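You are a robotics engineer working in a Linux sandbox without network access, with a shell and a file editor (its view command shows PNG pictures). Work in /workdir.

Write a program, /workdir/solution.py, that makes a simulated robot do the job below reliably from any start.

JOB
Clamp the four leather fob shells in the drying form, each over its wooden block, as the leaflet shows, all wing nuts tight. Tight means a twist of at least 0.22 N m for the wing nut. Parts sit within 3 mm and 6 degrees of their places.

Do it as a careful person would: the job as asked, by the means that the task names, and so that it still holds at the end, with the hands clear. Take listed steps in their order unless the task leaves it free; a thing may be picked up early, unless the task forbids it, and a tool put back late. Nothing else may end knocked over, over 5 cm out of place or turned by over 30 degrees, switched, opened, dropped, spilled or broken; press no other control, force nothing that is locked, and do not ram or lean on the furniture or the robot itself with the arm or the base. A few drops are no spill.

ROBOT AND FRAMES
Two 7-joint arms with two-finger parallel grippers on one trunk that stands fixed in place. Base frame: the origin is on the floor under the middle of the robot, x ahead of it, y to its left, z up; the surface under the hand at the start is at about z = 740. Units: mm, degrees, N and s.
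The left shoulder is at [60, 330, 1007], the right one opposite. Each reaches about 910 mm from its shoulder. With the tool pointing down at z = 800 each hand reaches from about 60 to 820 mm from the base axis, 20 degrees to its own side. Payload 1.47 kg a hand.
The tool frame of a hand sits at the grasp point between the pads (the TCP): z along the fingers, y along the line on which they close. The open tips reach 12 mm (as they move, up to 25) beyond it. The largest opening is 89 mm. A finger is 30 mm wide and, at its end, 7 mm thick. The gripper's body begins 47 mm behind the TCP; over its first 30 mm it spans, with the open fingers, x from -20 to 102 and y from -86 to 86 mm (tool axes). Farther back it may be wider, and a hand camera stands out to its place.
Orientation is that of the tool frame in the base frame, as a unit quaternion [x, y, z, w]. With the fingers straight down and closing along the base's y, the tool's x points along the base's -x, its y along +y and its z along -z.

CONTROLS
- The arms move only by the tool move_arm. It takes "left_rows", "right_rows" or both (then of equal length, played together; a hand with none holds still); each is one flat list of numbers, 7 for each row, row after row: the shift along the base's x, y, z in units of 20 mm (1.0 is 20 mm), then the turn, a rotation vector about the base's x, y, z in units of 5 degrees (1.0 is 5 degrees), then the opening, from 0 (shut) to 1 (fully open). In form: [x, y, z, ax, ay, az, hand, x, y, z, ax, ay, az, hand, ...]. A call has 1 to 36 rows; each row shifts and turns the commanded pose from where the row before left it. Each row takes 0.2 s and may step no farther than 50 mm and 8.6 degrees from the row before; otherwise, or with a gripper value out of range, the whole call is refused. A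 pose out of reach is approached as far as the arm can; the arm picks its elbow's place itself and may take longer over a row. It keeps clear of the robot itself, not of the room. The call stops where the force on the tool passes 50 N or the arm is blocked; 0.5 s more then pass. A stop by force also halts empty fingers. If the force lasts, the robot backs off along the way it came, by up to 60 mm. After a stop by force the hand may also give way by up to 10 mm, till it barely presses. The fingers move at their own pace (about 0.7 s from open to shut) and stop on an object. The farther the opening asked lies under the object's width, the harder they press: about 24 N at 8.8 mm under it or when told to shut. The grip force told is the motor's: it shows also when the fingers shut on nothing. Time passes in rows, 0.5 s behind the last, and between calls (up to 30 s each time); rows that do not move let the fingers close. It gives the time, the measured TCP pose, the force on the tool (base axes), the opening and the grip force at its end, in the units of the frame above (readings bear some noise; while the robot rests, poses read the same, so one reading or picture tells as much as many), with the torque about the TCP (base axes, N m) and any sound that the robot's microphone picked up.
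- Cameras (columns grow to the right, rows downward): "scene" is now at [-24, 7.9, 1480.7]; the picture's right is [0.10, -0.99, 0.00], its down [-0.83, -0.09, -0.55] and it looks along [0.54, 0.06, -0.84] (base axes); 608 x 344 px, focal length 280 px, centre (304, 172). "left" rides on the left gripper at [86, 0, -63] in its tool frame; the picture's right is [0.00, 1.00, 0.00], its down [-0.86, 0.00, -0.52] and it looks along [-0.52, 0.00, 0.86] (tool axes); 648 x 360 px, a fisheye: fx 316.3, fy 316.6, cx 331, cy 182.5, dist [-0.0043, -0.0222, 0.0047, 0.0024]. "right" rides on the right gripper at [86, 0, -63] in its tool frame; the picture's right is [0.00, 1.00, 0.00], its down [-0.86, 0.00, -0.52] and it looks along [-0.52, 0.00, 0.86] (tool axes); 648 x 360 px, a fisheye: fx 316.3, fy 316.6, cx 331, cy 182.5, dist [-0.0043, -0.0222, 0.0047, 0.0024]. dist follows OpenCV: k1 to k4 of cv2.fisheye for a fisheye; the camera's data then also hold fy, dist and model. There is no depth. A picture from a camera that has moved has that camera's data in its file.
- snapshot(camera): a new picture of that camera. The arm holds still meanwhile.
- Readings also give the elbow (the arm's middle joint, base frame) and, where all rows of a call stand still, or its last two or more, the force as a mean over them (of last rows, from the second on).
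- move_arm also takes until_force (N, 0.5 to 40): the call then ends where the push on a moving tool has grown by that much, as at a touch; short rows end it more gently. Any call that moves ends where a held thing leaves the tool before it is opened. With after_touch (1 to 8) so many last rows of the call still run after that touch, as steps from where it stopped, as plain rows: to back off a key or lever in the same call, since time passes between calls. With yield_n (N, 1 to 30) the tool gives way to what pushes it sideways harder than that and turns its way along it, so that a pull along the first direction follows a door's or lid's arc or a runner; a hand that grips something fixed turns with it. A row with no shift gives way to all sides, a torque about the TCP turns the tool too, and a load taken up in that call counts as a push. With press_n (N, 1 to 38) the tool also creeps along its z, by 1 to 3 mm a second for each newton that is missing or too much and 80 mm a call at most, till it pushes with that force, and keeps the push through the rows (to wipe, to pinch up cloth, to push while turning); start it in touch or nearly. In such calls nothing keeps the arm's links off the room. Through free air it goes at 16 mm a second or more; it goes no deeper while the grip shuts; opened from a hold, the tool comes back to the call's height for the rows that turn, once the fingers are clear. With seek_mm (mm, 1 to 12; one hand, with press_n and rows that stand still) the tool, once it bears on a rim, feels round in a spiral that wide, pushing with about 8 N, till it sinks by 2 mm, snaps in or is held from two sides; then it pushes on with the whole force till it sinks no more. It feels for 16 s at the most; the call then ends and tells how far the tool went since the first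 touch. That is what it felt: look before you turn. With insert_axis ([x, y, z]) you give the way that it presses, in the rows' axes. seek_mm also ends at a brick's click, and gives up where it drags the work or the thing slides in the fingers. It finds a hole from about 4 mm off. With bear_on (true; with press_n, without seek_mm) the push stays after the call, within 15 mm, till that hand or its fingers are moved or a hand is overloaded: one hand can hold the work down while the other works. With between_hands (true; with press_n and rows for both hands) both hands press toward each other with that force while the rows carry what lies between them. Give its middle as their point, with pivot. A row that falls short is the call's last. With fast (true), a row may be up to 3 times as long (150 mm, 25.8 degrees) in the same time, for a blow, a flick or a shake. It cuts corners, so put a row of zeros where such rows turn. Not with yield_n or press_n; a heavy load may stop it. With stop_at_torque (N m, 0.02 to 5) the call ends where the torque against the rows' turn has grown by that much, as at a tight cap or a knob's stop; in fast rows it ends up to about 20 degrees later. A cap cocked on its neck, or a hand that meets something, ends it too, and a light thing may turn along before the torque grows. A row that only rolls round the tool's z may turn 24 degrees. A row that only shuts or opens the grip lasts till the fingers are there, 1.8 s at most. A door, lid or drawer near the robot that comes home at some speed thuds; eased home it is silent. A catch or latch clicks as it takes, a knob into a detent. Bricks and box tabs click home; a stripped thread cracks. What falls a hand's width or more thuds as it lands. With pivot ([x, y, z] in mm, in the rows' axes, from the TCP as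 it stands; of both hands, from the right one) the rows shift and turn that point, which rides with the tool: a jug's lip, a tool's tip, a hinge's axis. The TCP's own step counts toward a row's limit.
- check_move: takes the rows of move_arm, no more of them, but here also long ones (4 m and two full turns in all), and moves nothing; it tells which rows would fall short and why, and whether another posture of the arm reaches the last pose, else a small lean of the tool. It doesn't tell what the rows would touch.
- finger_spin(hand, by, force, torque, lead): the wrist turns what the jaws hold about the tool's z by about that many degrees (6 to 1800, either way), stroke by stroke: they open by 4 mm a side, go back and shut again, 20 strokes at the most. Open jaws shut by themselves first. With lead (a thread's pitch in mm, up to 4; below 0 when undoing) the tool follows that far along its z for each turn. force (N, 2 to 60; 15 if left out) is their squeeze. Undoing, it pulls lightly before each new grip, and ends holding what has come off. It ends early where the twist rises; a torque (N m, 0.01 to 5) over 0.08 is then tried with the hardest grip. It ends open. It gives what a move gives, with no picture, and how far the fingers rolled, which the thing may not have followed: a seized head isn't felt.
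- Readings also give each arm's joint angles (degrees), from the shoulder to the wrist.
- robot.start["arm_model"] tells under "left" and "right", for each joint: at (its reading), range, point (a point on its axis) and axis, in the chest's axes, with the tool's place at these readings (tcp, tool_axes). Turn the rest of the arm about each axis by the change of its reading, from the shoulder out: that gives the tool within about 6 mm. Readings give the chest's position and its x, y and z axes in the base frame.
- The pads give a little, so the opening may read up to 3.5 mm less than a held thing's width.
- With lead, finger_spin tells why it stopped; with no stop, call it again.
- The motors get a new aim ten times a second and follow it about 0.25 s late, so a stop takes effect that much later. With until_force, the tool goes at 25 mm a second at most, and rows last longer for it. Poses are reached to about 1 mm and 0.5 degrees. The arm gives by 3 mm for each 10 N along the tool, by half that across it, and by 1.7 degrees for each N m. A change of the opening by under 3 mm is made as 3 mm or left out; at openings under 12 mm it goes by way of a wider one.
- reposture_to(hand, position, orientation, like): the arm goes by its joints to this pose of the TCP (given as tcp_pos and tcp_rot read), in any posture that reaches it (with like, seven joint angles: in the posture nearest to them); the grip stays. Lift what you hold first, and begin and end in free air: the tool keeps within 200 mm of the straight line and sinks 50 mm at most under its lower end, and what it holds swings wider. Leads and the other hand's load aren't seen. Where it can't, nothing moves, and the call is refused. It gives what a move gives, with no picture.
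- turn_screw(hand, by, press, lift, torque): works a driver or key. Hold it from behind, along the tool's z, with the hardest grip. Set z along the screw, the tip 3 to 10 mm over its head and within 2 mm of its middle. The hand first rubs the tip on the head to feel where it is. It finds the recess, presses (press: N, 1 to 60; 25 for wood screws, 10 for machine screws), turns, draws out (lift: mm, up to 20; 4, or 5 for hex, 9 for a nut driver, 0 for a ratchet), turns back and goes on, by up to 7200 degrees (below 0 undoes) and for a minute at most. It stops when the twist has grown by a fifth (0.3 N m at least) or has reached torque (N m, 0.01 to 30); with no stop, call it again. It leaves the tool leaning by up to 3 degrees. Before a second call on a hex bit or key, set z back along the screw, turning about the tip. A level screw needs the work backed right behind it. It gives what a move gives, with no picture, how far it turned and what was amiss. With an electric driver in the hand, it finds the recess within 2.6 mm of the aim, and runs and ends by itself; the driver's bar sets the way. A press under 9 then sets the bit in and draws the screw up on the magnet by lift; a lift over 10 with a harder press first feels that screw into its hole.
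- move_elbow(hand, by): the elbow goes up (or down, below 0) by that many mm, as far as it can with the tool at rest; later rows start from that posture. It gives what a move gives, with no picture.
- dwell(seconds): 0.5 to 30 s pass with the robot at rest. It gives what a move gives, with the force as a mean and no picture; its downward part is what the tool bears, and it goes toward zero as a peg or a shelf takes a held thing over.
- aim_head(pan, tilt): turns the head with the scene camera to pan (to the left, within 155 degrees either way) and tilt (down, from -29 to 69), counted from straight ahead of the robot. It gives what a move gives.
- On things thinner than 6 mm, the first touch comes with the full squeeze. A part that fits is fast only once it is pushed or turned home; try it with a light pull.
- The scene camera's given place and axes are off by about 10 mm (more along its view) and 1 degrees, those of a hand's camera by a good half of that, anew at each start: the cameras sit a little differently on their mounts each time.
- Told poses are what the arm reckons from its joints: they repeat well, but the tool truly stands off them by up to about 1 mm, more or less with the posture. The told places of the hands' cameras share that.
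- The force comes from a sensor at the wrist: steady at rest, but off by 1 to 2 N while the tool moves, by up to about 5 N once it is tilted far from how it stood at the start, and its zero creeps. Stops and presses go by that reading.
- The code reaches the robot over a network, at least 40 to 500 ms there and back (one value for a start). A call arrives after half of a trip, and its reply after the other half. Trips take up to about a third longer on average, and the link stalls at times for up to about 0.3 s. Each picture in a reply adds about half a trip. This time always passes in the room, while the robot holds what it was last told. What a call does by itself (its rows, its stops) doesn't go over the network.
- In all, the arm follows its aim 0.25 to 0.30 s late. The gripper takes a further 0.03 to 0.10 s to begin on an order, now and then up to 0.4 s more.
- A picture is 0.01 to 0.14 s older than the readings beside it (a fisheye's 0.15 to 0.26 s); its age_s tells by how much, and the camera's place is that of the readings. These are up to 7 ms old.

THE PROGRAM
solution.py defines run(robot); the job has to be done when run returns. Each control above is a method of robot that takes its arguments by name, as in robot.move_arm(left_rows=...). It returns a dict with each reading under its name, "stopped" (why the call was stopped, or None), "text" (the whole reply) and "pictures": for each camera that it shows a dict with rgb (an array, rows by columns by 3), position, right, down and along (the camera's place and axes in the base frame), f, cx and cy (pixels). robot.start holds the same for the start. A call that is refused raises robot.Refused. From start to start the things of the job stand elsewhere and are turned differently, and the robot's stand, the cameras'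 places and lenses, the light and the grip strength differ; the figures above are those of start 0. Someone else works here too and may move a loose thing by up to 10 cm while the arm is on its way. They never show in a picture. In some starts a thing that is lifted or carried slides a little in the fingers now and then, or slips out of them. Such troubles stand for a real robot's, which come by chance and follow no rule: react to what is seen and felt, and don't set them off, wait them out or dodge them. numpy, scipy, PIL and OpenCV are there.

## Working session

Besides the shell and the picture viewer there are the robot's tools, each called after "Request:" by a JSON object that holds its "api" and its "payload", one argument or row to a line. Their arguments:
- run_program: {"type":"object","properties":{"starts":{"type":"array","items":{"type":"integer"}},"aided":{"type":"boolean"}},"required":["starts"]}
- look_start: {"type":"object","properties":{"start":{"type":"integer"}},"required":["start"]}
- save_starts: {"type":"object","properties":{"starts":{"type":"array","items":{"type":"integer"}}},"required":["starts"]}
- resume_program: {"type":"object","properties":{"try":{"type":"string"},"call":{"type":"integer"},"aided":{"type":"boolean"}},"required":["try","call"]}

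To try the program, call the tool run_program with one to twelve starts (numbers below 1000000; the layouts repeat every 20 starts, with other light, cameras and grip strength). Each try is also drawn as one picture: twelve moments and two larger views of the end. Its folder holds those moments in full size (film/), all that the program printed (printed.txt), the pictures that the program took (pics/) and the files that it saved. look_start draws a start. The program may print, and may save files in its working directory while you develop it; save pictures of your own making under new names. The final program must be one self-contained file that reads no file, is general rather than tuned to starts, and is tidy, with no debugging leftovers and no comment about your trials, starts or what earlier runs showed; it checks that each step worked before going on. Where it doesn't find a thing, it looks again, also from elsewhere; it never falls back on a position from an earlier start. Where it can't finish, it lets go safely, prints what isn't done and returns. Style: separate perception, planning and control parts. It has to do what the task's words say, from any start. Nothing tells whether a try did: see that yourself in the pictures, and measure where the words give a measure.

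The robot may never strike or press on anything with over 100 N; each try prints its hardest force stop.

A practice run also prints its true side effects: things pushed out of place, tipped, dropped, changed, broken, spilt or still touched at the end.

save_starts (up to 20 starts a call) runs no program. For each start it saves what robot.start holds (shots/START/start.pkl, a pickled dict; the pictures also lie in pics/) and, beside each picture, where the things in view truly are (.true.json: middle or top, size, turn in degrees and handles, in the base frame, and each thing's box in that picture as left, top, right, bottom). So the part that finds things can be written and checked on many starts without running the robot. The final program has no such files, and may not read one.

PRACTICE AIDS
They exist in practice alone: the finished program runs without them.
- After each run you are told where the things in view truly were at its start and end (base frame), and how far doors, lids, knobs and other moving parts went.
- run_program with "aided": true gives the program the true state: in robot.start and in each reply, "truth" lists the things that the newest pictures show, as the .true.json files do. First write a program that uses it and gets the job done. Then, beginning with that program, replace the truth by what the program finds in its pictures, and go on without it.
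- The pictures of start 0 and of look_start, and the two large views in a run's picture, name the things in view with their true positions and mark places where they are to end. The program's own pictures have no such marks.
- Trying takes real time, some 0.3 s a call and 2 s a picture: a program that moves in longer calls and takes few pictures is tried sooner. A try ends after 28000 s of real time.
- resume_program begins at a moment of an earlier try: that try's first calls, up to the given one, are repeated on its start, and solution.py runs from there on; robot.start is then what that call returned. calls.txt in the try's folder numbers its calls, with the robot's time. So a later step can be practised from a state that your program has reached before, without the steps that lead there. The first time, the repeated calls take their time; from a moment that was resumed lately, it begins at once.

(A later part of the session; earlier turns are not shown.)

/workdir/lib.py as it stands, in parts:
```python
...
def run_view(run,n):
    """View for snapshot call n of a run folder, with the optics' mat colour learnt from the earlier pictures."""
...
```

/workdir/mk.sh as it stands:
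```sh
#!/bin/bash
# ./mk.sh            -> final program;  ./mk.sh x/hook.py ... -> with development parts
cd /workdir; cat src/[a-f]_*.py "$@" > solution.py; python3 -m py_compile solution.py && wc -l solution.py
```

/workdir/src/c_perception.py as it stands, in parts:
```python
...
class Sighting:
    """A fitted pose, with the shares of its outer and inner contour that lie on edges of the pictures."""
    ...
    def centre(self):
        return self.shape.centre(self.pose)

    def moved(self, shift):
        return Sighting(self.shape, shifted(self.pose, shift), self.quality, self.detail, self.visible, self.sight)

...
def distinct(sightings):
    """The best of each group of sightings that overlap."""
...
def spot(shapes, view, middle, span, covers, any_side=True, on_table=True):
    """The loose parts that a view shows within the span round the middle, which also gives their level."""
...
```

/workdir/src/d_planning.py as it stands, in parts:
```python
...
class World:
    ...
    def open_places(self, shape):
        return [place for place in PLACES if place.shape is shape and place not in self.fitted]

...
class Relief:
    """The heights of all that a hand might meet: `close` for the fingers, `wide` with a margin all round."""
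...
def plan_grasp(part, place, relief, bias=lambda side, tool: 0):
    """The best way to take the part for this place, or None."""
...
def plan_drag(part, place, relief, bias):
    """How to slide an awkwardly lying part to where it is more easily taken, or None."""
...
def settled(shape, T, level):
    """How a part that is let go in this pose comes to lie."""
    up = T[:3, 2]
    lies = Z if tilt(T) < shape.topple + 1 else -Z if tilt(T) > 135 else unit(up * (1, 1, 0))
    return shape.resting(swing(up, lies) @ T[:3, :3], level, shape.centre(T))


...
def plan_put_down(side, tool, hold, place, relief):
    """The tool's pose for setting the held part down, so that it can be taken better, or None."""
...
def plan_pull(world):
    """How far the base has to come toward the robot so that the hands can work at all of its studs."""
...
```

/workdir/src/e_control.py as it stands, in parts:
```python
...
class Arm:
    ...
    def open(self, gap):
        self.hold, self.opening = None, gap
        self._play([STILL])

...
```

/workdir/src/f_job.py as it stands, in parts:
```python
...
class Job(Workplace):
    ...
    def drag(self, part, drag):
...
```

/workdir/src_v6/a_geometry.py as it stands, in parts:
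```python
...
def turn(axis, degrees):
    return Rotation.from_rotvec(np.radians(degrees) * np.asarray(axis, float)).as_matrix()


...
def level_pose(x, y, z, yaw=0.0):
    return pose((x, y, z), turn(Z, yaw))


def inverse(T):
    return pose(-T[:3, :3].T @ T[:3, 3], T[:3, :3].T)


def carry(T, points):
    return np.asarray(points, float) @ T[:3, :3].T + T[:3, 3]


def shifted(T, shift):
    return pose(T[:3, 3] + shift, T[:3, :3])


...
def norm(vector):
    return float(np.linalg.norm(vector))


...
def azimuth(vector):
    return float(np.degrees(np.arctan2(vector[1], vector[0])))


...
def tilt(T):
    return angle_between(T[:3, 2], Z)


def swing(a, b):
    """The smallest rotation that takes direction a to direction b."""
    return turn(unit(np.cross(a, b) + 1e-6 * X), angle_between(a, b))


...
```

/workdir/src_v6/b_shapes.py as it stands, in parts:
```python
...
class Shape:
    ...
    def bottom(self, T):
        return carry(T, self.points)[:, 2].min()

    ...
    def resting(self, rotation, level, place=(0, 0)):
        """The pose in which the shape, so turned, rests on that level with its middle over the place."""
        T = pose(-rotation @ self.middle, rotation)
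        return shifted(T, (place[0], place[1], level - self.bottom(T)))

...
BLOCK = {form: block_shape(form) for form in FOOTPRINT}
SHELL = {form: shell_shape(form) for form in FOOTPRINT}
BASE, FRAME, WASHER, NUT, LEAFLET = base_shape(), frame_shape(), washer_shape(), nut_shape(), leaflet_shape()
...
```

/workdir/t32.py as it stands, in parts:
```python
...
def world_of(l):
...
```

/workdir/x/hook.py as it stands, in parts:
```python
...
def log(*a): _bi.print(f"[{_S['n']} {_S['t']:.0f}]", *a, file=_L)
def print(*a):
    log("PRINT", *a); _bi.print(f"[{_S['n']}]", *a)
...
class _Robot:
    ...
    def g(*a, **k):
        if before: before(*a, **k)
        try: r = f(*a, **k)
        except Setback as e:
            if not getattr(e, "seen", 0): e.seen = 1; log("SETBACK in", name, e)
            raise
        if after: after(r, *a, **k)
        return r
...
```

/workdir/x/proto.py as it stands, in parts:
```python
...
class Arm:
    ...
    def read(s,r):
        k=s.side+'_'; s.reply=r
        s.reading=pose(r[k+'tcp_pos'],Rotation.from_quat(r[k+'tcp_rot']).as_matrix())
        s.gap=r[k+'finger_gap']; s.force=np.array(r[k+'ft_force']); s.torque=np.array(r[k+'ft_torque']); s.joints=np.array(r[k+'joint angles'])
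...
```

```bash
cd /workdir; cat > t65.py <<'EOF'
"""Re-run the washer spotting on the set-up's survey views."""
from lib import *
import re
from multiprocessing import Pool
def one(run):
    txt=open(f'runs/{run}/log.txt').read().split('== install')[0]
    out=[]; old=[]
    for m in re.finditer(r'== survey \[([^]]*)\](.*?)\[(\d+) \d+\] spot ([^\n]*)',txt,re.S):
        t=np.array(m[1].split(),float); n=int(m[3])
        try: v=run_view(run,n)
        except Exception as e: continue
        f=spot([WASHER],v,(t[0],t[1],743.5),240,[(BASE,v.meta['base'])],False)
        out+=f; old+=[(np.array(x[0].split(),float),x[1]) for x in re.findall(r'washer \[([^]]*)\] t\d+ m(\S+?)(?:;|$)',m[4])]
    o=[]
    for c,mm in old:
        if not any(norm(c[:2]-d[:2])<14 for d,_ in o): o.append((c,mm))
    return run,[(s.centre.round().astype(int).tolist(),round(float(s.merit),2)) for s in distinct(out)],len(o)
if __name__=='__main__':
    cv2.setNumThreads(1)
    with Pool(2) as p:
        for r in p.imap(one,[os.path.basename(d) for d in sorted(glob.glob('runs/021_*')+glob.glob('runs/017_*'))]): print(r[0],len(r[1]),'old',r[2],r[1],flush=True)
EOF
time python3 t65.py
```

```text
017_start141 4 old 4 [([476, -338, 749], 0.93), ([411, -341, 749], 0.93), ([345, -341, 748], 0.87), ([278, -336, 746], 0.84)]
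017_start142 4 old 6 [([283, -191, 750], 0.94), ([478, -188, 751], 0.93), ([413, -191, 751], 0.92), ([347, -191, 749], 0.91)]
017_start143 0 old 0 []
017_start144 4 old 4 [([627, -134, 749], 0.93), ([561, -140, 750], 0.92), ([496, -140, 750], 0.92), ([431, -140, 750], 0.88)]
017_start145 4 old 4 [([613, -283, 749], 0.94), ([548, -291, 750], 0.91), ([679, -282, 747], 0.91), ([482, -291, 750], 0.89)]
017_start146 4 old 8 [([397, -191, 751], 0.93), ([462, -191, 750], 0.93), ([528, -186, 749], 0.93), ([331, -190, 749], 0.88)]
017_start147 4 old 4 [([448, -192, 750], 0.95), ([513, -192, 751], 0.95), ([383, -192, 750], 0.92), ([579, -190, 751], 0.91)]
017_start148 4 old 6 [([442, -195, 748], 0.95), ([507, -186, 749], 0.94), ([572, -184, 749], 0.93), ([376, -194, 749], 0.93)]
017_start149 4 old 4 [([332, -186, 748], 0.94), ([528, -187, 749], 0.92), ([463, -189, 748], 0.89), ([397, -189, 749], 0.88)]
017_start150 4 old 5 [([382, -291, 750], 0.96), ([447, -290, 750], 0.94), ([577, -287, 750], 0.94), ([513, -290, 752], 0.94)]
017_start151 4 old 5 [([411, -191, 750], 0.94), ([476, -191, 751], 0.93), ([346, -191, 750], 0.92), ([279, -191, 749], 0.9)]
017_start154 4 old 5 [([629, -137, 749], 0.93), ([498, -141, 752], 0.93), ([433, -140, 752], 0.93), ([563, -139, 750], 0.93)]
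021_start1005 4 old 7 [([677, -292, 751], 0.95), ([612, -290, 750], 0.95), ([547, -289, 750], 0.94), ([482, -290, 749], 0.94)]
021_start1014 4 old 4 [([629, -143, 750], 0.95), ([563, -140, 750], 0.95), ([498, -142, 748], 0.9), ([433, -141, 749], 0.89)]
021_start1017 4 old 4 [([528, -183, 749], 0.94), ([397, -190, 751], 0.93), ([463, -185, 744], 0.93), ([332, -190, 750], 0.9)]
021_start1019 4 old 5 [([513, -190, 750], 0.94), ([577, -184, 749], 0.92), ([381, -188, 749], 0.89), ([447, -190, 750], 0.87)]
021_start1034 4 old 4 [([628, -141, 749], 0.95), ([563, -144, 752], 0.93), ([497, -143, 751], 0.93), ([432, -141, 749], 0.91)]
021_start1052 4 old 4 [([398, -341, 752], 0.93), ([333, -341, 751], 0.92), ([462, -339, 752], 0.92), ([527, -335, 748], 0.89)]
021_start1053 4 old 7 [([411, -190, 750], 0.94), ([346, -190, 752], 0.92), ([281, -191, 750], 0.91), ([477, -183, 749], 0.9)]
021_start141 4 old 4 [([476, -338, 749], 0.93), ([345, -341, 747], 0.9), ([411, -341, 749], 0.88), ([281, -341, 749], 0.86)]
021_start142 4 old 7 [([348, -190, 751], 0.94), ([283, -190, 750], 0.94), ([478, -188, 750], 0.94), ([413, -190, 752], 0.9)]
021_start143 4 old 7 [([382, -190, 750], 0.94), ([447, -190, 751], 0.93), ([578, -184, 749], 0.93), ([512, -190, 752], 0.92)]
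021_start149 4 old 5 [([330, -187, 749], 0.94), ([525, -177, 744], 0.94), ([397, -190, 748], 0.91), ([462, -190, 748], 0.9)]
021_start205 4 old 5 [([613, -289, 751], 0.94), ([548, -289, 751], 0.93), ([483, -289, 750], 0.92), ([679, -286, 751], 0.9)]
real	0m28.510s
user	0m52.022s
sys	0m2.067s
```

```bash
cd /workdir; cat > t66.py <<'EOF'
"""Offline: parts that lie upside down or on a side, dropped round the form; simulate the plan until they are fitted."""
from t32 import *
import collections
def sim1(a):
    l,seed=a; rng=np.random.default_rng(seed); out=[]
    w=world_of(l); w.leaflet=level_pose(*w.leaflet[:2,3],740,azimuth(w.leaflet[:3,0])); w.base=shifted(w.base,-X*plan_pull(w)); w.loose=[]; w.ground[:]=0
    for k in range(24):
        sh=[NUT,WASHER,BLOCK['oval'],SHELL['square'],BLOCK['square'],SHELL['oval']][k%6]; sides=sh.usual_sides+sh.other_sides
        if sh is WASHER: sides=sh.usual_sides
        while True:
            p=carry(w.base,(rng.uniform(-220,220),rng.uniform(-170,170),0)); T=sh.resting(turn(Z,rng.uniform(0,360))@swing(sides[rng.integers(len(sides))],-Z),740,p)
            q=carry(inverse(w.base)@T,sh.points); ql=carry(inverse(w.leaflet)@T,sh.points)
            if not np.any((np.abs(q[:,0])<130)&(np.abs(q[:,1])<75)) and not np.any((ql[:,0]>0)&(np.abs(ql[:,1])<212)): break
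        part=Sighting(sh,T,1,1,1); pl=w.open_places(sh)[0]; o=f'L{l} {sh.name} t{tilt(T):.0f} at {q.mean(0)[:2].round()} leaf {ql[:,0].max():.0f}:'; ok=False; t0=time.time()
        for step in range(7):
            rel=Relief(w); g=plan_grasp(part,pl,rel); cr=np.inf if g is None else g.cramped
            if cr>25:
                d=plan_drag(part,pl,rel,lambda s,T:0)
                if d and d.cramped<cr-12: o+=f' drag({min(cr,999):.0f}->{d.cramped:.0f})'; part=part.moved(d.shift); continue
            if g is None: o+=' NONE'; break
            o+=f' {g.side[0]}{g.detours}'+(f'[cr{cr:.0f}]' if cr>25 else '')
            if g.detours==0: ok=True; break
            goal=plan_put_down(g.side,g.tool,g.hold,pl,rel)
            if goal is None: o+=' NOPUT'; break
            P=goal@g.hold.grip; o+=f'(ln{180-tilt(goal):.0f} t{tilt(P):.0f} up{sh.bottom(P)-740:.0f})'
            part=Sighting(sh,settled(sh,P,740),1,1,1)
        out.append((ok,o+' %.0fs'%(time.time()-t0)))
    return out
if __name__=='__main__':
    cv2.setNumThreads(1)
    with Pool(2) as p:
        for r in p.imap(sim1,[(9,0),(2,1),(5,2),(14,3)]):
            for ok,o in r:
                if not ok or 'drag' in o or 'cr' in o or 't180' in o.split(':')[0]: print('ok ' if ok else 'BAD',o,flush=True)
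EOF
time python3 t66.py
```

```text
ok  L9 wing nut t180 at [-219.  122.] leaf -14: l2(ln55 t95 up10) l1(ln69 t21 up0) l0 2s
ok  L9 square shell t180 at [ -49. -124.] leaf -227: l1(ln77 t73 up0) l0 1s
ok  L9 square shell t180 at [-180.   27.] leaf -88: l1(ln77 t73 up0) l0 1s
ok  L9 square block t180 at [-174.   44.] leaf -77: l1(ln80 t70 up15) r0 1s
ok  L9 square block t180 at [205.  21.] leaf -71: r1(ln80 t70 up2) l0 1s
ok  L9 oval shell t180 at [-201.  110.] leaf -3: l2(ln75 t105 up0) l1(ln53 t37 up0) l0 2s
ok  L9 wing nut t180 at [-216.  -46.] leaf -182: l2(ln75 t105 up9) l1(ln69 t21 up0) l0 1s
ok  L9 oval block t180 at [-193.  -40.] leaf -164: l1(ln80 t70 up14) r0 1s
ok  L9 square shell t180 at [181.  21.] leaf -50: r1(ln77 t73 up0) l0 1s
ok  L9 square block t180 at [212.  24.] leaf -59: r1(ln80 t70 up15) l0 1s
ok  L9 oval shell t180 at [211.  31.] leaf -44: r1(ln77 t73 up0) r0 1s
ok  L2 oval block t180 at [ -57. -133.] leaf -259: r1(ln80 t70 up0) r0 1s
ok  L2 square shell t180 at [   0. -144.] leaf -237: r1(ln77 t73 up0) r0 1s
ok  L2 oval block t180 at [ 194. -102.] leaf -174: r1(ln80 t70 up0) r0 0s
ok  L2 oval shell t180 at [-110. -145.] leaf -254: r2(ln75 t105 up0) r1(ln35 t55 up0) r0 2s
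ok  L2 oval shell t180 at [  47. -158.] leaf -242: r1(ln77 t73 up0) r0 1s
ok  L5 oval block t180 at [  4. 133.] leaf -46: r3(ln0 t155 up0) r1(ln80 t70 up0) r0 1s
ok  L5 square shell t180 at [-173. -134.] leaf -254: l1(ln77 t73 up0) r0 1s
ok  L5 square block t180 at [169.  61.] leaf -140: r1(ln80 t70 up2) r0 0s
ok  L5 square shell t180 at [  46. -132.] leaf -290: l1(ln77 t73 up0) r0 1s
ok  L5 oval shell t180 at [204. -93.] leaf -288: r1(ln77 t73 up0) r0 1s
ok  L5 oval shell t180 at [-216. -120.] leaf -235: l1(ln77 t73 up0) l0 1s
ok  L5 square block t180 at [-23. 104.] leaf -62: drag(47->0) l1(ln80 t70 up2) r0 1s
ok  L5 oval shell t180 at [ 47. 158.] leaf -4: r3(ln0 t155 up0) l1(ln77 t73 up0) r0 1s
ok  L14 wing nut t180 at [-182.  -89.] leaf -296: l2(ln70 t110 up10) l1(ln69 t21 up0) l0 1s
ok  L14 oval block t90 at [106. 152.] leaf -2: drag(999->4) r1(ln20 t45 up2) r0 1s
ok  L14 oval shell t180 at [-206.   71.] leaf -114: l1(ln77 t73 up0) l0 1s
ok  L14 wing nut t180 at [-180.   55.] leaf -146: l2(ln70 t110 up10) l1(ln69 t21 up0) l0 1s
ok  L14 square shell t180 at [-129.  119.] leaf -57: l2(ln75 t105 up0) l1(ln53 t37 up0) l0 2s
ok  L14 square block t180 at [-183. -104.] leaf -304: l1(ln80 t70 up2) l0 1s
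ok  L14 oval shell t180 at [-112. -120.] leaf -290: l1(ln77 t73 up0) r0 1s
ok  L14 wing nut t180 at [-165.  -29.] leaf -236: drag(52->0) l2(ln70 t110 up10) l1(ln69 t21 up0) l0 2s
ok  L14 square shell t180 at [  17. -167.] leaf -307: l1(ln77 t73 up0) l0 1s
real	0m24.314s
user	0m45.483s
sys	0m0.276s
```

```bash
cd /workdir; cp -r src src_v7; ./mk.sh x/hook.py x/drops.py
```

```text
2359 solution.py
```

Request:
{"api": "run_program", "payload": {
  "starts": [1052,138,124,134,123,129,149,142,1014,1005,130,135]
}}

```text
start 1052: the program ran to its end; ended at 1573 s after 912 calls; force stops 0; side effects: none; picture: runs/022_start1052/film.png
truly, at the start (base frame, mm): drying form base middle [515.0, -102.0, 762.0], turned -96.0 degrees; oval form block middle [394.0, 91.0, 750.0], turned -174.0 degrees; square form block middle [539.0, 296.0, 753.0], turned 62.0 degrees; square form block middle [470.0, 91.0, 751.0], turned -147.0 degrees; oval form block middle [598.0, 183.0, 750.0], turned -50.0 degrees; oval leather shell middle [466.0, 275.0, 755.0], turned 90.0 degrees; square leather shell middle [706.0, 278.0, 749.0], turned -60.0 degrees; square leather shell middle [393.0, 275.0, 755.0], turned -90.0 degrees; oval leather shell middle [288.0, 302.0, 755.0], turned 123.0 degrees; clamp frame middle [345.0, -80.0, 759.0], turned -90.0 degrees; brass washer middle [334.0, -340.0, 756.0], turned 90.0 degrees; brass washer middle [398.0, -340.0, 756.0], turned 90.0 degrees; brass washer middle [462.0, -340.0, 756.0], turned 90.0 degrees; brass washer middle [526.0, -340.0, 756.0], turned 90.0 degrees; wing nut middle [602.0, -420.0, 748.0], turned 8.0 degrees; wing nut middle [398.0, -410.0, 757.0], turned 82.0 degrees
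truly, at the end (base frame, mm): drying form base middle [512.0, -104.0, 762.0], turned -96.0 degrees; oval leather shell middle [551.0, -64.0, 764.0], turned 84.0 degrees; square leather shell middle [484.0, -56.0, 764.0], turned -97.0 degrees; square leather shell middle [541.0, -153.0, 764.0], turned -96.0 degrees; oval leather shell middle [474.0, -146.0, 764.0], turned -96.0 degrees; clamp frame middle [513.0, -105.0, 778.0], turned -96.0 degrees; brass washer middle [569.0, -1.0, 771.0], turned 121.0 degrees; brass washer middle [457.0, -206.0, 770.0], turned 112.0 degrees; brass washer middle [480.0, 8.0, 771.0], turned 140.0 degrees; brass washer middle [546.0, -216.0, 770.0], turned 107.0 degrees; wing nut middle [568.0, -1.0, 784.0], turned 31.0 degrees; wing nut middle [456.0, -206.0, 783.0], turned 1.0 degrees; wing nut middle [479.0, 8.0, 784.0], turned 130.0 degrees; wing nut middle [546.0, -216.0, 783.0], turned -52.0 degrees; wing nut board middle [430.0, -380.0, 748.0], turned -90.0 degrees; fob shell board middle [430.0, 220.0, 743.0], turned -90.0 degrees
[910] The shells are clamped and all wing nuts are tight.

start 138: the program ran to its end; ended at 1503 s after 944 calls; force stops 0; side effects: none; picture: runs/022_start138/film.png
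truly, at the start (base frame, mm): drying form base middle [536.0, -4.0, 762.0], turned -88.0 degrees; oval form block middle [432.0, 185.0, 750.0], turned -156.0 degrees; square form block middle [326.0, 164.0, 747.0], turned 10.0 degrees; square form block middle [466.0, 260.0, 753.0], turned -88.0 degrees; oval form block middle [663.0, 361.0, 747.0], turned -2.0 degrees; oval leather shell middle [466.0, 375.0, 755.0], turned 90.0 degrees; square leather shell middle [593.0, 268.0, 753.0], turned 91.0 degrees; square leather shell middle [393.0, 375.0, 755.0], turned -90.0 degrees; oval leather shell middle [271.0, 337.0, 753.0], turned 15.0 degrees; clamp frame middle [353.0, -8.0, 759.0], turned -86.0 degrees; brass washer middle [332.0, -256.0, 756.0], turned 97.0 degrees; brass washer middle [395.0, -249.0, 756.0], turned 97.0 degrees; brass washer middle [459.0, -241.0, 756.0], turned 97.0 degrees; brass washer middle [522.0, -234.0, 756.0], turned 97.0 degrees; wing nut middle [577.0, -383.0, 748.0], turned -161.0 degrees; wing nut middle [403.0, -318.0, 757.0], turned 89.0 degrees
truly, at the end (base frame, mm): drying form base middle [532.0, -4.0, 762.0], turned -88.0 degrees; oval leather shell middle [501.0, -51.0, 764.0], turned -88.0 degrees; square leather shell middle [569.0, -48.0, 764.0], turned 92.0 degrees; square leather shell middle [498.0, 39.0, 764.0], turned -88.0 degrees; oval leather shell middle [566.0, 42.0, 764.0], turned 92.0 degrees; clamp frame middle [533.0, -5.0, 778.0], turned -88.0 degrees; brass washer middle [574.0, 105.0, 771.0], turned 134.0 degrees; brass washer middle [492.0, -114.0, 770.0], turned 107.0 degrees; brass washer middle [484.0, 102.0, 771.0], turned 116.0 degrees; brass washer middle [582.0, -110.0, 770.0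], turned 113.0 degrees; wing nut middle [484.0, 102.0, 784.0], turned 83.0 degrees; wing nut middle [581.0, -111.0, 783.0], turned 22.0 degrees; wing nut middle [491.0, -114.0, 783.0], turned -14.0 degrees; wing nut board middle [432.0, -285.0, 748.0], turned -83.0 degrees; fob shell board middle [430.0, 320.0, 743.0], turned -90.0 degrees; yellow duster middle [641.0, 534.0, 750.0], its own corners [[782.0, 457.0, 741.0], [716.0, 642.0, 741.0], [537.0, 636.0, 743.0], [531.0, 460.0, 741.0]], 58% lying open
[942] The shells are clamped and all wing nuts are tight.

start 124: the program ran to its end; ended at 1443 s after 937 calls; force stops 0; side effects: none; picture: runs/022_start124/film.png
truly, at the start (base frame, mm): drying form base middle [629.0, 103.0, 762.0], turned -94.0 degrees; oval form block middle [559.0, 289.0, 750.0], turned -180.0 degrees; square form block middle [577.0, 389.0, 753.0], turned -44.0 degrees; square form block middle [502.0, 336.0, 753.0], turned 90.0 degrees; oval form block middle [657.0, 392.0, 753.0], turned 68.0 degrees; oval leather shell middle [566.0, 475.0, 755.0], turned 90.0 degrees; square leather shell middle [707.0, 494.0, 752.0], turned 12.0 degrees; square leather shell middle [493.0, 475.0, 755.0], turned -90.0 degrees; oval leather shell middle [578.0, 635.0, 749.0], turned 74.0 degrees; clamp frame middle [430.0, 96.0, 759.0], turned -93.0 degrees; brass washer middle [434.0, -140.0, 756.0], turned 90.0 degrees; brass washer middle [498.0, -140.0, 756.0], turned 90.0 degrees; brass washer middle [562.0, -140.0, 756.0], turned 90.0 degrees; brass washer middle [626.0, -140.0, 756.0], turned 90.0 degrees; wing nut middle [450.0, -299.0, 748.0], turned 63.0 degrees; wing nut middle [498.0, -210.0, 757.0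], turned 82.0 degrees
truly, at the end (base frame, mm): drying form base middle [626.0, 104.0, 762.0], turned -95.0 degrees; oval leather shell middle [663.0, 146.0, 764.0], turned 85.0 degrees; square leather shell middle [596.0, 152.0, 764.0], turned -95.0 degrees; square leather shell middle [657.0, 57.0, 764.0], turned -94.0 degrees; oval leather shell middle [588.0, 62.0, 764.0], turned -95.0 degrees; clamp frame middle [626.0, 104.0, 778.0], turned -95.0 degrees; brass washer middle [680.0, 208.0, 771.0], turned 128.0 degrees; brass washer middle [573.0, 0.0, 770.0], turned 115.0 degrees; brass washer middle [590.0, 216.0, 771.0], turned 131.0 degrees; brass washer middle [662.0, -7.0, 770.0], turned 91.0 degrees; wing nut middle [679.0, 208.0, 784.0], turned 12.0 degrees; wing nut middle [589.0, 216.0, 784.0], turned -44.0 degrees; wing nut middle [662.0, -7.0, 783.0], turned 9.0 degrees; wing nut middle [572.0, 0.0, 783.0], turned -80.0 degrees; fob shell board middle [530.0, 420.0, 743.0], turned -90.0 degrees; wing nut board middle [530.0, -180.0, 748.0], turned -90.0 degrees
[118] Trying again, as the fingers closed to 0 mm, not 33 mm.
[935] The shells are clamped and all wing nuts are tight.

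start 134: the program ran to its end; ended at 1729 s after 1010 calls; force stops 0; side effects: none; picture: runs/022_start134/film.png
truly, at the start (base frame, mm): drying form base middle [613.0, 92.0, 762.0], turned -91.0 degrees; oval form block middle [481.0, 321.0, 753.0], turned 143.0 degrees; square form block middle [499.0, 588.0, 747.0], turned 132.0 degrees; square form block middle [570.0, 348.0, 753.0], turned -87.0 degrees; oval form block middle [671.0, 312.0, 753.0], turned 142.0 degrees; oval leather shell middle [568.0, 463.0, 755.0], turned 91.0 degrees; square leather shell middle [694.0, 433.0, 753.0], turned -135.0 degrees; square leather shell middle [495.0, 462.0, 755.0], turned -89.0 degrees; oval leather shell middle [407.0, 525.0, 754.0], turned -62.0 degrees; clamp frame middle [421.0, 93.0, 759.0], turned -89.0 degrees; brass washer middle [435.0, -140.0, 756.0], turned 89.0 degrees; brass washer middle [499.0, -141.0, 756.0], turned 89.0 degrees; brass washer middle [563.0, -142.0, 756.0], turned 89.0 degrees; brass washer middle [627.0, -144.0, 756.0], turned 89.0 degrees; wing nut middle [429.0, -314.0, 748.0], turned 138.0 degrees; wing nut middle [497.0, -211.0, 757.0], turned 81.0 degrees
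truly, at the end (base frame, mm): drying form base middle [611.0, 93.0, 762.0], turned -91.0 degrees; oval leather shell middle [577.0, 48.0, 764.0], turned -90.0 degrees; square leather shell middle [645.0, 48.0, 764.0], turned 89.0 degrees; square leather shell middle [578.0, 138.0, 764.0], turned -91.0 degrees; oval leather shell middle [646.0, 137.0, 764.0], turned 90.0 degrees; clamp frame middle [612.0, 93.0, 778.0], turned -91.0 degrees; brass washer middle [659.0, 199.0, 771.0], turned 148.0 degrees; brass washer middle [565.0, -14.0, 770.0], turned 104.0 degrees; brass washer middle [569.0, 202.0, 771.0], turned 133.0 degrees; brass washer middle [655.0, -16.0, 770.0], turned 74.0 degrees; wing nut middle [658.0, 200.0, 784.0], turned 23.0 degrees; wing nut middle [568.0, 201.0, 784.0], turned -26.0 degrees; wing nut middle [654.0, -16.0, 783.0], turned 25.0 degrees; wing nut middle [564.0, -15.0, 783.0], turned 45.0 degrees; fob shell board middle [533.0, 407.0, 743.0], turned -89.0 degrees; wing nut board middle [531.0, -183.0, 748.0], turned -91.0 degrees
[321] Trying again, as the fingers closed to 8 mm, not 24 mm.
[1008] The shells are clamped and all wing nuts are tight.

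start 123: the program ran to its end; ended at 1804 s after 1020 calls; force stops 0; side effects: none; picture: runs/022_start123/film.png
truly, at the start (base frame, mm): drying form base middle [590.0, 53.0, 762.0], turned -89.0 degrees; oval form block middle [457.0, 236.0, 751.0], turned 171.0 degrees; square form block middle [424.0, 320.0, 753.0], turned -20.0 degrees; square form block middle [525.0, 306.0, 753.0], turned -85.0 degrees; oval form block middle [593.0, 284.0, 753.0], turned 152.0 degrees; oval leather shell middle [518.0, 421.0, 755.0], turned 93.0 degrees; square leather shell middle [715.0, 415.0, 749.0], turned 8.0 degrees; square leather shell middle [445.0, 417.0, 755.0], turned -87.0 degrees; oval leather shell middle [373.0, 413.0, 755.0], turned -87.0 degrees; clamp frame middle [381.0, 60.0, 759.0], turned -84.0 degrees; brass washer middle [384.0, -190.0, 756.0], turned 90.0 degrees; brass washer middle [448.0, -190.0, 756.0], turned 90.0 degrees; brass washer middle [512.0, -190.0, 756.0], turned 90.0 degrees; brass washer middle [576.0, -190.0, 756.0], turned 90.0 degrees; wing nut middle [440.0, -343.0, 748.0], turned -121.0 degrees; wing nut middle [448.0, -260.0, 757.0], turned 82.0 degrees
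truly, at the end (base frame, mm): drying form base middle [588.0, 53.0, 762.0], turned -90.0 degrees; oval leather shell middle [622.0, 98.0, 764.0], turned 90.0 degrees; square leather shell middle [622.0, 8.0, 764.0], turned -90.0 degrees; square leather shell middle [555.0, 98.0, 764.0], turned -90.0 degrees; oval leather shell middle [554.0, 9.0, 764.0], turned -90.0 degrees; clamp frame middle [589.0, 53.0, 778.0], turned -90.0 degrees; brass washer middle [634.0, 161.0, 771.0], turned 157.0 degrees; brass washer middle [543.0, -54.0, 770.0], turned 97.0 degrees; brass washer middle [544.0, 162.0, 771.0], turned 117.0 degrees; brass washer middle [633.0, -55.0, 770.0], turned 107.0 degrees; wing nut middle [543.0, -55.0, 783.0], turned 103.0 degrees; wing nut middle [543.0, 161.0, 784.0], turned 64.0 degrees; wing nut middle [633.0, -55.0, 783.0], turned 25.0 degrees; wing nut middle [633.0, 161.0, 784.0], turned 107.0 degrees; wing nut board middle [476.0, -235.0, 748.0], turned -87.0 degrees; fob shell board middle [485.0, 364.0, 743.0], turned -87.0 degrees
[93] Trying again, as the square block slipped out of the fingers.
[141] Trying again, as the square block slipped out of the fingers.
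[541] Trying again, as the wing nut slipped out of the fingers.
[555] Trying again, as the fingers closed to 28 mm, not 38 mm.
[1018] The shells are clamped and all wing nuts are tight.

start 129: the program ran to its end; ended at 1498 s after 941 calls; force stops 0; side effects: none; picture: runs/022_start129/film.png
truly, at the start (base frame, mm): drying form base middle [543.0, 68.0, 762.0], turned -84.0 degrees; oval form block middle [382.0, 246.0, 752.0], turned -82.0 degrees; square form block middle [301.0, 278.0, 753.0], turned 174.0 degrees; square form block middle [478.0, 290.0, 753.0], turned 2.0 degrees; oval form block middle [568.0, 261.0, 753.0], turned 101.0 degrees; oval leather shell middle [466.0, 425.0, 755.0], turned 90.0 degrees; square leather shell middle [645.0, 369.0, 749.0], turned 62.0 degrees; square leather shell middle [393.0, 425.0, 755.0], turned -90.0 degrees; oval leather shell middle [293.0, 384.0, 755.0], turned 41.0 degrees; clamp frame middle [331.0, 48.0, 759.0], turned -89.0 degrees; brass washer middle [334.0, -190.0, 756.0], turned 90.0 degrees; brass washer middle [398.0, -190.0, 756.0], turned 90.0 degrees; brass washer middle [462.0, -190.0, 756.0], turned 90.0 degrees; brass washer middle [526.0, -190.0, 756.0], turned 90.0 degrees; wing nut middle [391.0, -370.0, 748.0], turned -118.0 degrees; wing nut middle [398.0, -260.0, 757.0], turned 82.0 degrees
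truly, at the end (base frame, mm): drying form base middle [540.0, 69.0, 762.0], turned -84.0 degrees; oval leather shell middle [569.0, 118.0, 764.0], turned 96.0 degrees; square leather shell middle [580.0, 28.0, 764.0], turned -84.0 degrees; square leather shell middle [502.0, 111.0, 764.0], turned -84.0 degrees; oval leather shell middle [512.0, 20.0, 764.0], turned -84.0 degrees; clamp frame middle [541.0, 69.0, 778.0], turned -84.0 degrees; brass washer middle [575.0, 181.0, 771.0], turned 147.0 degrees; brass washer middle [507.0, -43.0, 770.0], turned 95.0 degrees; brass washer middle [486.0, 172.0, 771.0], turned 110.0 degrees; brass washer middle [596.0, -34.0, 770.0], turned 107.0 degrees; wing nut middle [506.0, -43.0, 783.0], turned 107.0 degrees; wing nut middle [485.0, 172.0, 784.0], turned 78.0 degrees; wing nut middle [596.0, -34.0, 783.0], turned 26.0 degrees; wing nut middle [575.0, 181.0, 784.0], turned 110.0 degrees; fob shell board middle [430.0, 370.0, 743.0], turned -90.0 degrees; wing nut board middle [430.0, -230.0, 748.0], turned -90.0 degrees
[939] The shells are clamped and all wing nuts are tight.

start 149: the program ran to its end; ended at 1612 s after 976 calls; force stops 0; side effects: none; picture: runs/022_start149/film.png
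truly, at the start (base frame, mm): drying form base middle [543.0, 68.0, 762.0], turned -84.0 degrees; oval form block middle [382.0, 245.0, 752.0], turned -82.0 degrees; square form block middle [301.0, 278.0, 753.0], turned 174.0 degrees; square form block middle [478.0, 290.0, 753.0], turned 2.0 degrees; oval form block middle [568.0, 261.0, 753.0], turned 101.0 degrees; oval leather shell middle [466.0, 425.0, 755.0], turned 90.0 degrees; square leather shell middle [645.0, 369.0, 749.0], turned 62.0 degrees; square leather shell middle [393.0, 425.0, 755.0], turned -90.0 degrees; oval leather shell middle [293.0, 384.0, 755.0], turned 41.0 degrees; clamp frame middle [331.0, 48.0, 759.0], turned -89.0 degrees; brass washer middle [334.0, -190.0, 756.0], turned 90.0 degrees; brass washer middle [398.0, -190.0, 756.0], turned 90.0 degrees; brass washer middle [462.0, -190.0, 756.0], turned 90.0 degrees; brass washer middle [526.0, -190.0, 756.0], turned 90.0 degrees; wing nut middle [391.0, -370.0, 748.0], turned -118.0 degrees; wing nut middle [398.0, -260.0, 757.0], turned 82.0 degrees
truly, at the end (base frame, mm): drying form base middle [541.0, 67.0, 762.0], turned -85.0 degrees; oval leather shell middle [571.0, 115.0, 765.0], turned 95.0 degrees; square leather shell middle [579.0, 26.0, 765.0], turned -85.0 degrees; square leather shell middle [504.0, 109.0, 765.0], turned -86.0 degrees; oval leather shell middle [512.0, 20.0, 765.0], turned -85.0 degrees; clamp frame middle [541.0, 67.0, 778.0], turned -85.0 degrees; brass washer middle [577.0, 178.0, 771.0], turned 149.0 degrees; brass washer middle [505.0, -45.0, 771.0], turned 147.0 degrees; brass washer middle [487.0, 171.0, 771.0], turned 110.0 degrees; brass washer middle [596.0, -37.0, 771.0],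 turned 99.0 degrees; wing nut middle [506.0, -45.0, 791.0], turned -146.0 degrees; wing nut middle [487.0, 171.0, 791.0], turned 35.0 degrees; wing nut middle [577.0, 178.0, 791.0], turned -85.0 degrees; wing nut middle [563.0, -36.0, 777.0], turned 144.0 degrees; fob shell board middle [439.0, 370.0, 743.0], turned -89.0 degrees; wing nut board middle [430.0, -230.0, 748.0], turned -90.0 degrees
[67] Trying again, as the oval block slipped out of the fingers.
[90] Trying again, as the oval block slipped out of the fingers.
[141] Trying again, as the square block slipped out of the fingers.
[173] Trying again, as the fingers closed to 0 mm, not 57 mm.
[267] Trying again, as the oval block slipped out of the fingers.
[356] Trying again, as the oval shell slipped out of the fingers.
[381] Trying again, as the square shell slipped out of the fingers.
[455] Trying again, as the frame slipped out of the fingers.
[537] Trying again, as the washer slipped out of the fingers.
[585] Trying again, as the washer slipped out of the fingers.
[693] Trying again, as the fingers closed to 15 mm, not 24 mm.
[708] Trying again, as the fingers closed to 8 mm, not 24 mm.
[749] Trying again, as the wing nut slipped out of the fingers.
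[787] Trying again, as the wing nut slipped out of the fingers.
[918] Trying again, as the wing nut slipped out of the fingers.
[974] The shells are clamped and all wing nuts are tight.
[976] Not done: 4 of 4 wing nuts not tightened.

start 142: the program ran to its end; ended at 1376 s after 849 calls; force stops 0; side effects: none; picture: runs/022_start142/film.png
truly, at the start (base frame, mm): drying form base middle [476.0, 31.0, 762.0], turned -84.0 degrees; oval form block middle [398.0, 295.0, 753.0], turned 99.0 degrees; square form block middle [233.0, 320.0, 753.0], turned -124.0 degrees; square form block middle [332.0, 242.0, 751.0], turned 169.0 degrees; oval form block middle [488.0, 246.0, 752.0], turned 114.0 degrees; oval leather shell middle [416.0, 425.0, 755.0], turned 90.0 degrees; square leather shell middle [514.0, 446.0, 755.0], turned 95.0 degrees; square leather shell middle [343.0, 425.0, 755.0], turned -90.0 degrees; oval leather shell middle [270.0, 425.0, 755.0], turned -90.0 degrees; clamp frame middle [288.0, 44.0, 759.0], turned -83.0 degrees; brass washer middle [284.0, -190.0, 756.0], turned 90.0 degrees; brass washer middle [348.0, -190.0, 756.0], turned 90.0 degrees; brass washer middle [412.0, -190.0, 756.0], turned 90.0 degrees; brass washer middle [476.0, -190.0, 756.0], turned 90.0 degrees; wing nut middle [488.0, -271.0, 754.0], turned 75.0 degrees; wing nut middle [348.0, -260.0, 757.0], turned 82.0 degrees
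truly, at the end (base frame, mm): drying form base middle [476.0, 31.0, 762.0], turned -84.0 degrees; oval leather shell middle [447.0, -17.0, 765.0], turned -84.0 degrees; square leather shell middle [439.0, 73.0, 765.0], turned -84.0 degrees; square leather shell middle [515.0, -10.0, 765.0], turned -84.0 degrees; oval leather shell middle [506.0, 80.0, 765.0], turned 95.0 degrees; clamp frame middle [476.0, 32.0, 778.0], turned -84.0 degrees; brass washer middle [442.0, -80.0, 771.0], turned -87.0 degrees; brass washer middle [420.0, 135.0, 771.0], turned 110.0 degrees; brass washer middle [511.0, 144.0, 771.0], turned 65.0 degrees; brass washer middle [531.0, -71.0, 771.0], turned 66.0 degrees; wing nut middle [510.0, 143.0, 791.0], turned 65.0 degrees; wing nut middle [421.0, 134.0, 791.0], turned 126.0 degrees; wing nut middle [532.0, -71.0, 791.0], turned 126.0 degrees; wing nut middle [442.0, -81.0, 791.0], turned 66.0 degrees; fob shell board middle [380.0, 370.0, 743.0], turned -90.0 degrees; wing nut board middle [380.0, -230.0, 748.0], turned -90.0 degrees
[66] Trying again, as the oval block slipped out of the fingers.
[131] Trying again, as the oval block slipped out of the fingers.
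[168] Trying again, as the square block slipped out of the fingers.
[211] Trying again, as the oval shell slipped out of the fingers.
[407] Trying again, as the oval shell slipped out of the fingers.
[491] Trying again, as the washer slipped out of the fingers.
[533] Trying again, as the washer slipped out of the fingers.
[574] Trying again, as the washer slipped out of the fingers.
[611] Trying again, as the fingers closed to 0 mm, not 24 mm.
[624] Trying again, as the fingers closed to 0 mm, not 24 mm.
[646] Trying again, as the washer slipped out of the fingers.
[718] Trying again, as the wing nut slipped out of the fingers.
[847] The shells are clamped and all wing nuts are tight.
[849] Not done: 4 of 4 wing nuts not tightened.

start 1014: the program ran to its end; ended at 756 s after 393 calls; force stops 0; side effects: none; picture: runs/022_start1014/film.png
truly, at the start (base frame, mm): drying form base middle [613.0, 92.0, 762.0], turned -91.0 degrees; oval form block middle [481.0, 322.0, 753.0], turned 143.0 degrees; square form block middle [499.0, 589.0, 747.0], turned 133.0 degrees; square form block middle [570.0, 348.0, 753.0], turned -87.0 degrees; oval form block middle [670.0, 312.0, 753.0], turned 142.0 degrees; oval leather shell middle [568.0, 463.0, 755.0], turned 91.0 degrees; square leather shell middle [694.0, 434.0, 753.0], turned -135.0 degrees; square leather shell middle [495.0, 462.0, 755.0], turned -89.0 degrees; oval leather shell middle [407.0, 526.0, 754.0], turned -62.0 degrees; clamp frame middle [421.0, 93.0, 759.0], turned -89.0 degrees; brass washer middle [435.0, -140.0, 756.0], turned 89.0 degrees; brass washer middle [499.0, -141.0, 756.0], turned 89.0 degrees; brass washer middle [563.0, -142.0, 756.0], turned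 89.0 degrees; brass washer middle [627.0, -143.0, 756.0], turned 89.0 degrees; wing nut middle [429.0, -313.0, 748.0], turned 138.0 degrees; wing nut middle [497.0, -211.0, 757.0], turned 81.0 degrees
truly, at the end (base frame, mm): drying form base middle [613.0, 92.0, 762.0], turned -91.0 degrees; oval form block middle [647.0, 136.0, 763.0], turned 89.0 degrees; square form block middle [439.0, 662.0, 756.0], turned -128.0 degrees; square form block middle [645.0, 46.0, 763.0], turned -91.0 degrees; oval form block middle [577.0, 48.0, 763.0], turned -91.0 degrees; oval leather shell middle [568.0, 463.0, 755.0], turned 91.0 degrees; square leather shell middle [694.0, 434.0, 753.0], turned -135.0 degrees; square leather shell middle [495.0, 462.0, 755.0], turned -89.0 degrees; oval leather shell middle [407.0, 526.0, 754.0], turned -62.0 degrees; clamp frame middle [423.0, 94.0, 759.0], turned -89.0 degrees; brass washer middle [435.0, -140.0, 756.0], turned 89.0 degrees; brass washer middle [499.0, -141.0, 756.0], turned 89.0 degrees; brass washer middle [563.0, -142.0, 756.0], turned 89.0 degrees; brass washer middle [627.0, -143.0, 756.0], turned 89.0 degrees; wing nut middle [429.0, -313.0, 748.0], turned 138.0 degrees; wing nut middle [497.0, -211.0, 757.0], turned 81.0 degrees
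[68] Trying again, as the oval block slipped out of the fingers.
[134] Trying again, as the square block slipped out of the fingers.
[171] Trying again, as the square block slipped out of the fingers.
[391] Stopping, as one square block could not be fitted.
[393] Not done: 1 of 4 blocks not fitted.
[393] Not done: 4 of 4 shells not fitted.
[393] Not done: 1 of 1 frame not fitted.
[393] Not done: 4 of 4 washers not fitted.
[393] Not done: 4 of 4 wing nuts not fitted.
[393] Not done: 4 of 4 wing nuts not tightened.

start 1005: the program ran to its end; ended at 1210 s after 566 calls; force stops 0; side effects: none; picture: runs/022_start1005/film.png
truly, at the start (base frame, mm): drying form base middle [679.0, -20.0, 762.0], turned -97.0 degrees; oval form block middle [551.0, 196.0, 753.0], turned 34.0 degrees; square form block middle [452.0, 142.0, 751.0], turned 143.0 degrees; square form block middle [634.0, 181.0, 753.0], turned -149.0 degrees; oval form block middle [721.0, 226.0, 753.0], turned 34.0 degrees; oval leather shell middle [616.0, 325.0, 755.0], turned 90.0 degrees; square leather shell middle [728.0, 322.0, 755.0], turned -75.0 degrees; square leather shell middle [543.0, 325.0, 755.0], turned -90.0 degrees; oval leather shell middle [428.0, 339.0, 754.0], turned 35.0 degrees; clamp frame middle [488.0, -33.0, 759.0], turned -94.0 degrees; brass washer middle [484.0, -290.0, 756.0], turned 90.0 degrees; brass washer middle [548.0, -290.0, 756.0], turned 90.0 degrees; brass washer middle [612.0, -290.0, 756.0], turned 90.0 degrees; brass washer middle [676.0, -290.0, 756.0], turned 90.0 degrees; wing nut middle [438.0, -370.0, 747.0], turned -55.0 degrees; wing nut middle [548.0, -360.0, 757.0], turned 82.0 degrees
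truly, at the end (base frame, mm): drying form base middle [655.0, -18.0, 762.0], turned -97.0 degrees; oval leather shell middle [616.0, -59.0, 765.0], turned -97.0 degrees; square leather shell middle [683.0, -67.0, 765.0], turned -98.0 degrees; square leather shell middle [627.0, 30.0, 765.0], turned -97.0 degrees; oval leather shell middle [694.0, 22.0, 765.0], turned 82.0 degrees; clamp frame middle [654.0, -18.0, 778.0], turned -97.0 degrees; brass washer middle [713.0, 84.0, 771.0], turned 176.0 degrees; brass washer middle [598.0, -120.0, 771.0], turned 128.0 degrees; brass washer middle [687.0, -130.0, 771.0], turned 108.0 degrees; brass washer middle [624.0, 95.0, 771.0], turned 110.0 degrees; wing nut middle [598.0, -120.0, 791.0], turned 23.0 degrees; wing nut middle [623.0, 95.0, 791.0], turned 113.0 degrees; wing nut middle [713.0, 84.0, 791.0], turned 113.0 degrees; fob shell board middle [580.0, 270.0, 743.0], turned -90.0 degrees; wing nut board middle [580.0, -329.0, 748.0], turned -90.0 degrees
[100] Trying again, as the square block slipped out of the fingers.
[215] Trying again, as the square shell slipped out of the fingers.
[242] Trying again, as the oval shell slipped out of the fingers.
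[302] Trying again, as the frame slipped out of the fingers.
[384] Trying again, as the washer slipped out of the fingers.
[473] Trying again, as the wing nut slipped out of the fingers.
[564] The shells are clamped and all wing nuts are tight.
[566] Not done: 4 of 4 wing nuts not tightened.

start 130: the program ran to its end; ended at 1692 s after 1048 calls; force stops 0; side effects: none; picture: runs/022_start130/film.png
truly, at the start (base frame, mm): drying form base middle [598.0, -59.0, 762.0], turned -88.0 degrees; oval form block middle [439.0, 158.0, 753.0], turned -40.0 degrees; square form block middle [454.0, 446.0, 747.0], turned 4.0 degrees; square form block middle [514.0, 206.0, 753.0], turned -89.0 degrees; oval form block middle [629.0, 153.0, 752.0], turned -84.0 degrees; oval leather shell middle [516.0, 322.0, 755.0], turned 89.0 degrees; square leather shell middle [613.0, 333.0, 755.0], turned -53.0 degrees; square leather shell middle [443.0, 323.0, 755.0], turned -91.0 degrees; oval leather shell middle [317.0, 258.0, 753.0], turned 50.0 degrees; clamp frame middle [385.0, -21.0, 759.0], turned -92.0 degrees; brass washer middle [384.0, -290.0, 756.0], turned 90.0 degrees; brass washer middle [448.0, -290.0, 756.0], turned 90.0 degrees; brass washer middle [512.0, -290.0, 756.0], turned 90.0 degrees; brass washer middle [576.0, -290.0, 756.0], turned 90.0 degrees; wing nut middle [307.0, -316.0, 748.0], turned -164.0 degrees; wing nut middle [448.0, -360.0, 757.0], turned 82.0 degrees
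truly, at the end (base frame, mm): drying form base middle [593.0, -62.0, 762.0], turned -88.0 degrees; oval leather shell middle [561.0, -107.0, 764.0], turned -87.0 degrees; square leather shell middle [628.0, -105.0, 764.0], turned 92.0 degrees; square leather shell middle [558.0, -18.0, 764.0], turned -88.0 degrees; oval leather shell middle [626.0, -15.0, 764.0], turned 92.0 degrees; clamp frame middle [593.0, -62.0, 778.0], turned -89.0 degrees; brass washer middle [635.0, 48.0, 771.0], turned 102.0 degrees; brass washer middle [551.0, -170.0, 770.0], turned 105.0 degrees; brass washer middle [545.0, 45.0, 771.0], turned 135.0 degrees; brass washer middle [641.0, -168.0, 770.0], turned 95.0 degrees; wing nut middle [551.0, -171.0, 783.0], turned 77.0 degrees; wing nut middle [545.0, 45.0, 784.0], turned 96.0 degrees; wing nut middle [641.0, -168.0, 783.0], turned 28.0 degrees; wing nut middle [635.0, 48.0, 784.0], turned 19.0 degrees; fob shell board middle [479.0, 267.0, 743.0], turned -91.0 degrees; wing nut board middle [480.0, -330.0, 748.0], turned -90.0 degrees
[1046] The shells are clamped and all wing nuts are tight.

start 135: the program ran to its end; ended at 1468 s after 937 calls; force stops 0; side effects: none; picture: runs/022_start135/film.png
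truly, at the start (base frame, mm): drying form base middle [543.0, -29.0, 762.0], turned -97.0 degrees; oval form block middle [393.0, 210.0, 753.0], turned 84.0 degrees; square form block middle [270.0, 187.0, 751.0], turned 87.0 degrees; square form block middle [389.0, 121.0, 747.0], turned 13.0 degrees; oval form block middle [428.0, 454.0, 747.0], turned 57.0 degrees; oval leather shell middle [466.0, 325.0, 755.0], turned 90.0 degrees; square leather shell middle [597.0, 298.0, 753.0], turned 18.0 degrees; square leather shell middle [393.0, 325.0, 755.0], turned -90.0 degrees; oval leather shell middle [276.0, 350.0, 754.0], turned -174.0 degrees; clamp frame middle [358.0, -49.0, 759.0], turned -93.0 degrees; brass washer middle [334.0, -290.0, 756.0], turned 90.0 degrees; brass washer middle [398.0, -290.0, 756.0], turned 90.0 degrees; brass washer middle [462.0, -290.0, 756.0], turned 90.0 degrees; brass washer middle [526.0, -290.0, 756.0], turned 90.0 degrees; wing nut middle [590.0, -218.0, 748.0], turned -11.0 degrees; wing nut middle [398.0, -360.0, 757.0], turned 82.0 degrees
truly, at the end (base frame, mm): drying form base middle [541.0, -30.0, 762.0], turned -96.0 degrees; oval leather shell middle [580.0, 12.0, 764.0], turned 83.0 degrees; square leather shell middle [570.0, -78.0, 764.0], turned -97.0 degrees; square leather shell middle [513.0, 19.0, 764.0], turned -96.0 degrees; oval leather shell middle [503.0, -71.0, 764.0], turned -96.0 degrees; clamp frame middle [542.0, -30.0, 778.0], turned -96.0 degrees; brass washer middle [598.0, 73.0, 771.0], turned 110.0 degrees; brass washer middle [485.0, -132.0, 770.0], turned 98.0 degrees; brass washer middle [509.0, 83.0, 771.0], turned 120.0 degrees; brass washer middle [574.0, -142.0, 770.0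], turned 113.0 degrees; wing nut middle [484.0, -132.0, 783.0], turned -48.0 degrees; wing nut middle [508.0, 83.0, 784.0], turned 101.0 degrees; wing nut middle [574.0, -142.0, 783.0], turned 16.0 degrees; wing nut middle [597.0, 73.0, 784.0], turned 18.0 degrees; fob shell board middle [430.0, 270.0, 743.0], turned -90.0 degrees; wing nut board middle [430.0, -330.0, 748.0], turned -90.0 degrees
[935] The shells are clamped and all wing nuts are tight.
```

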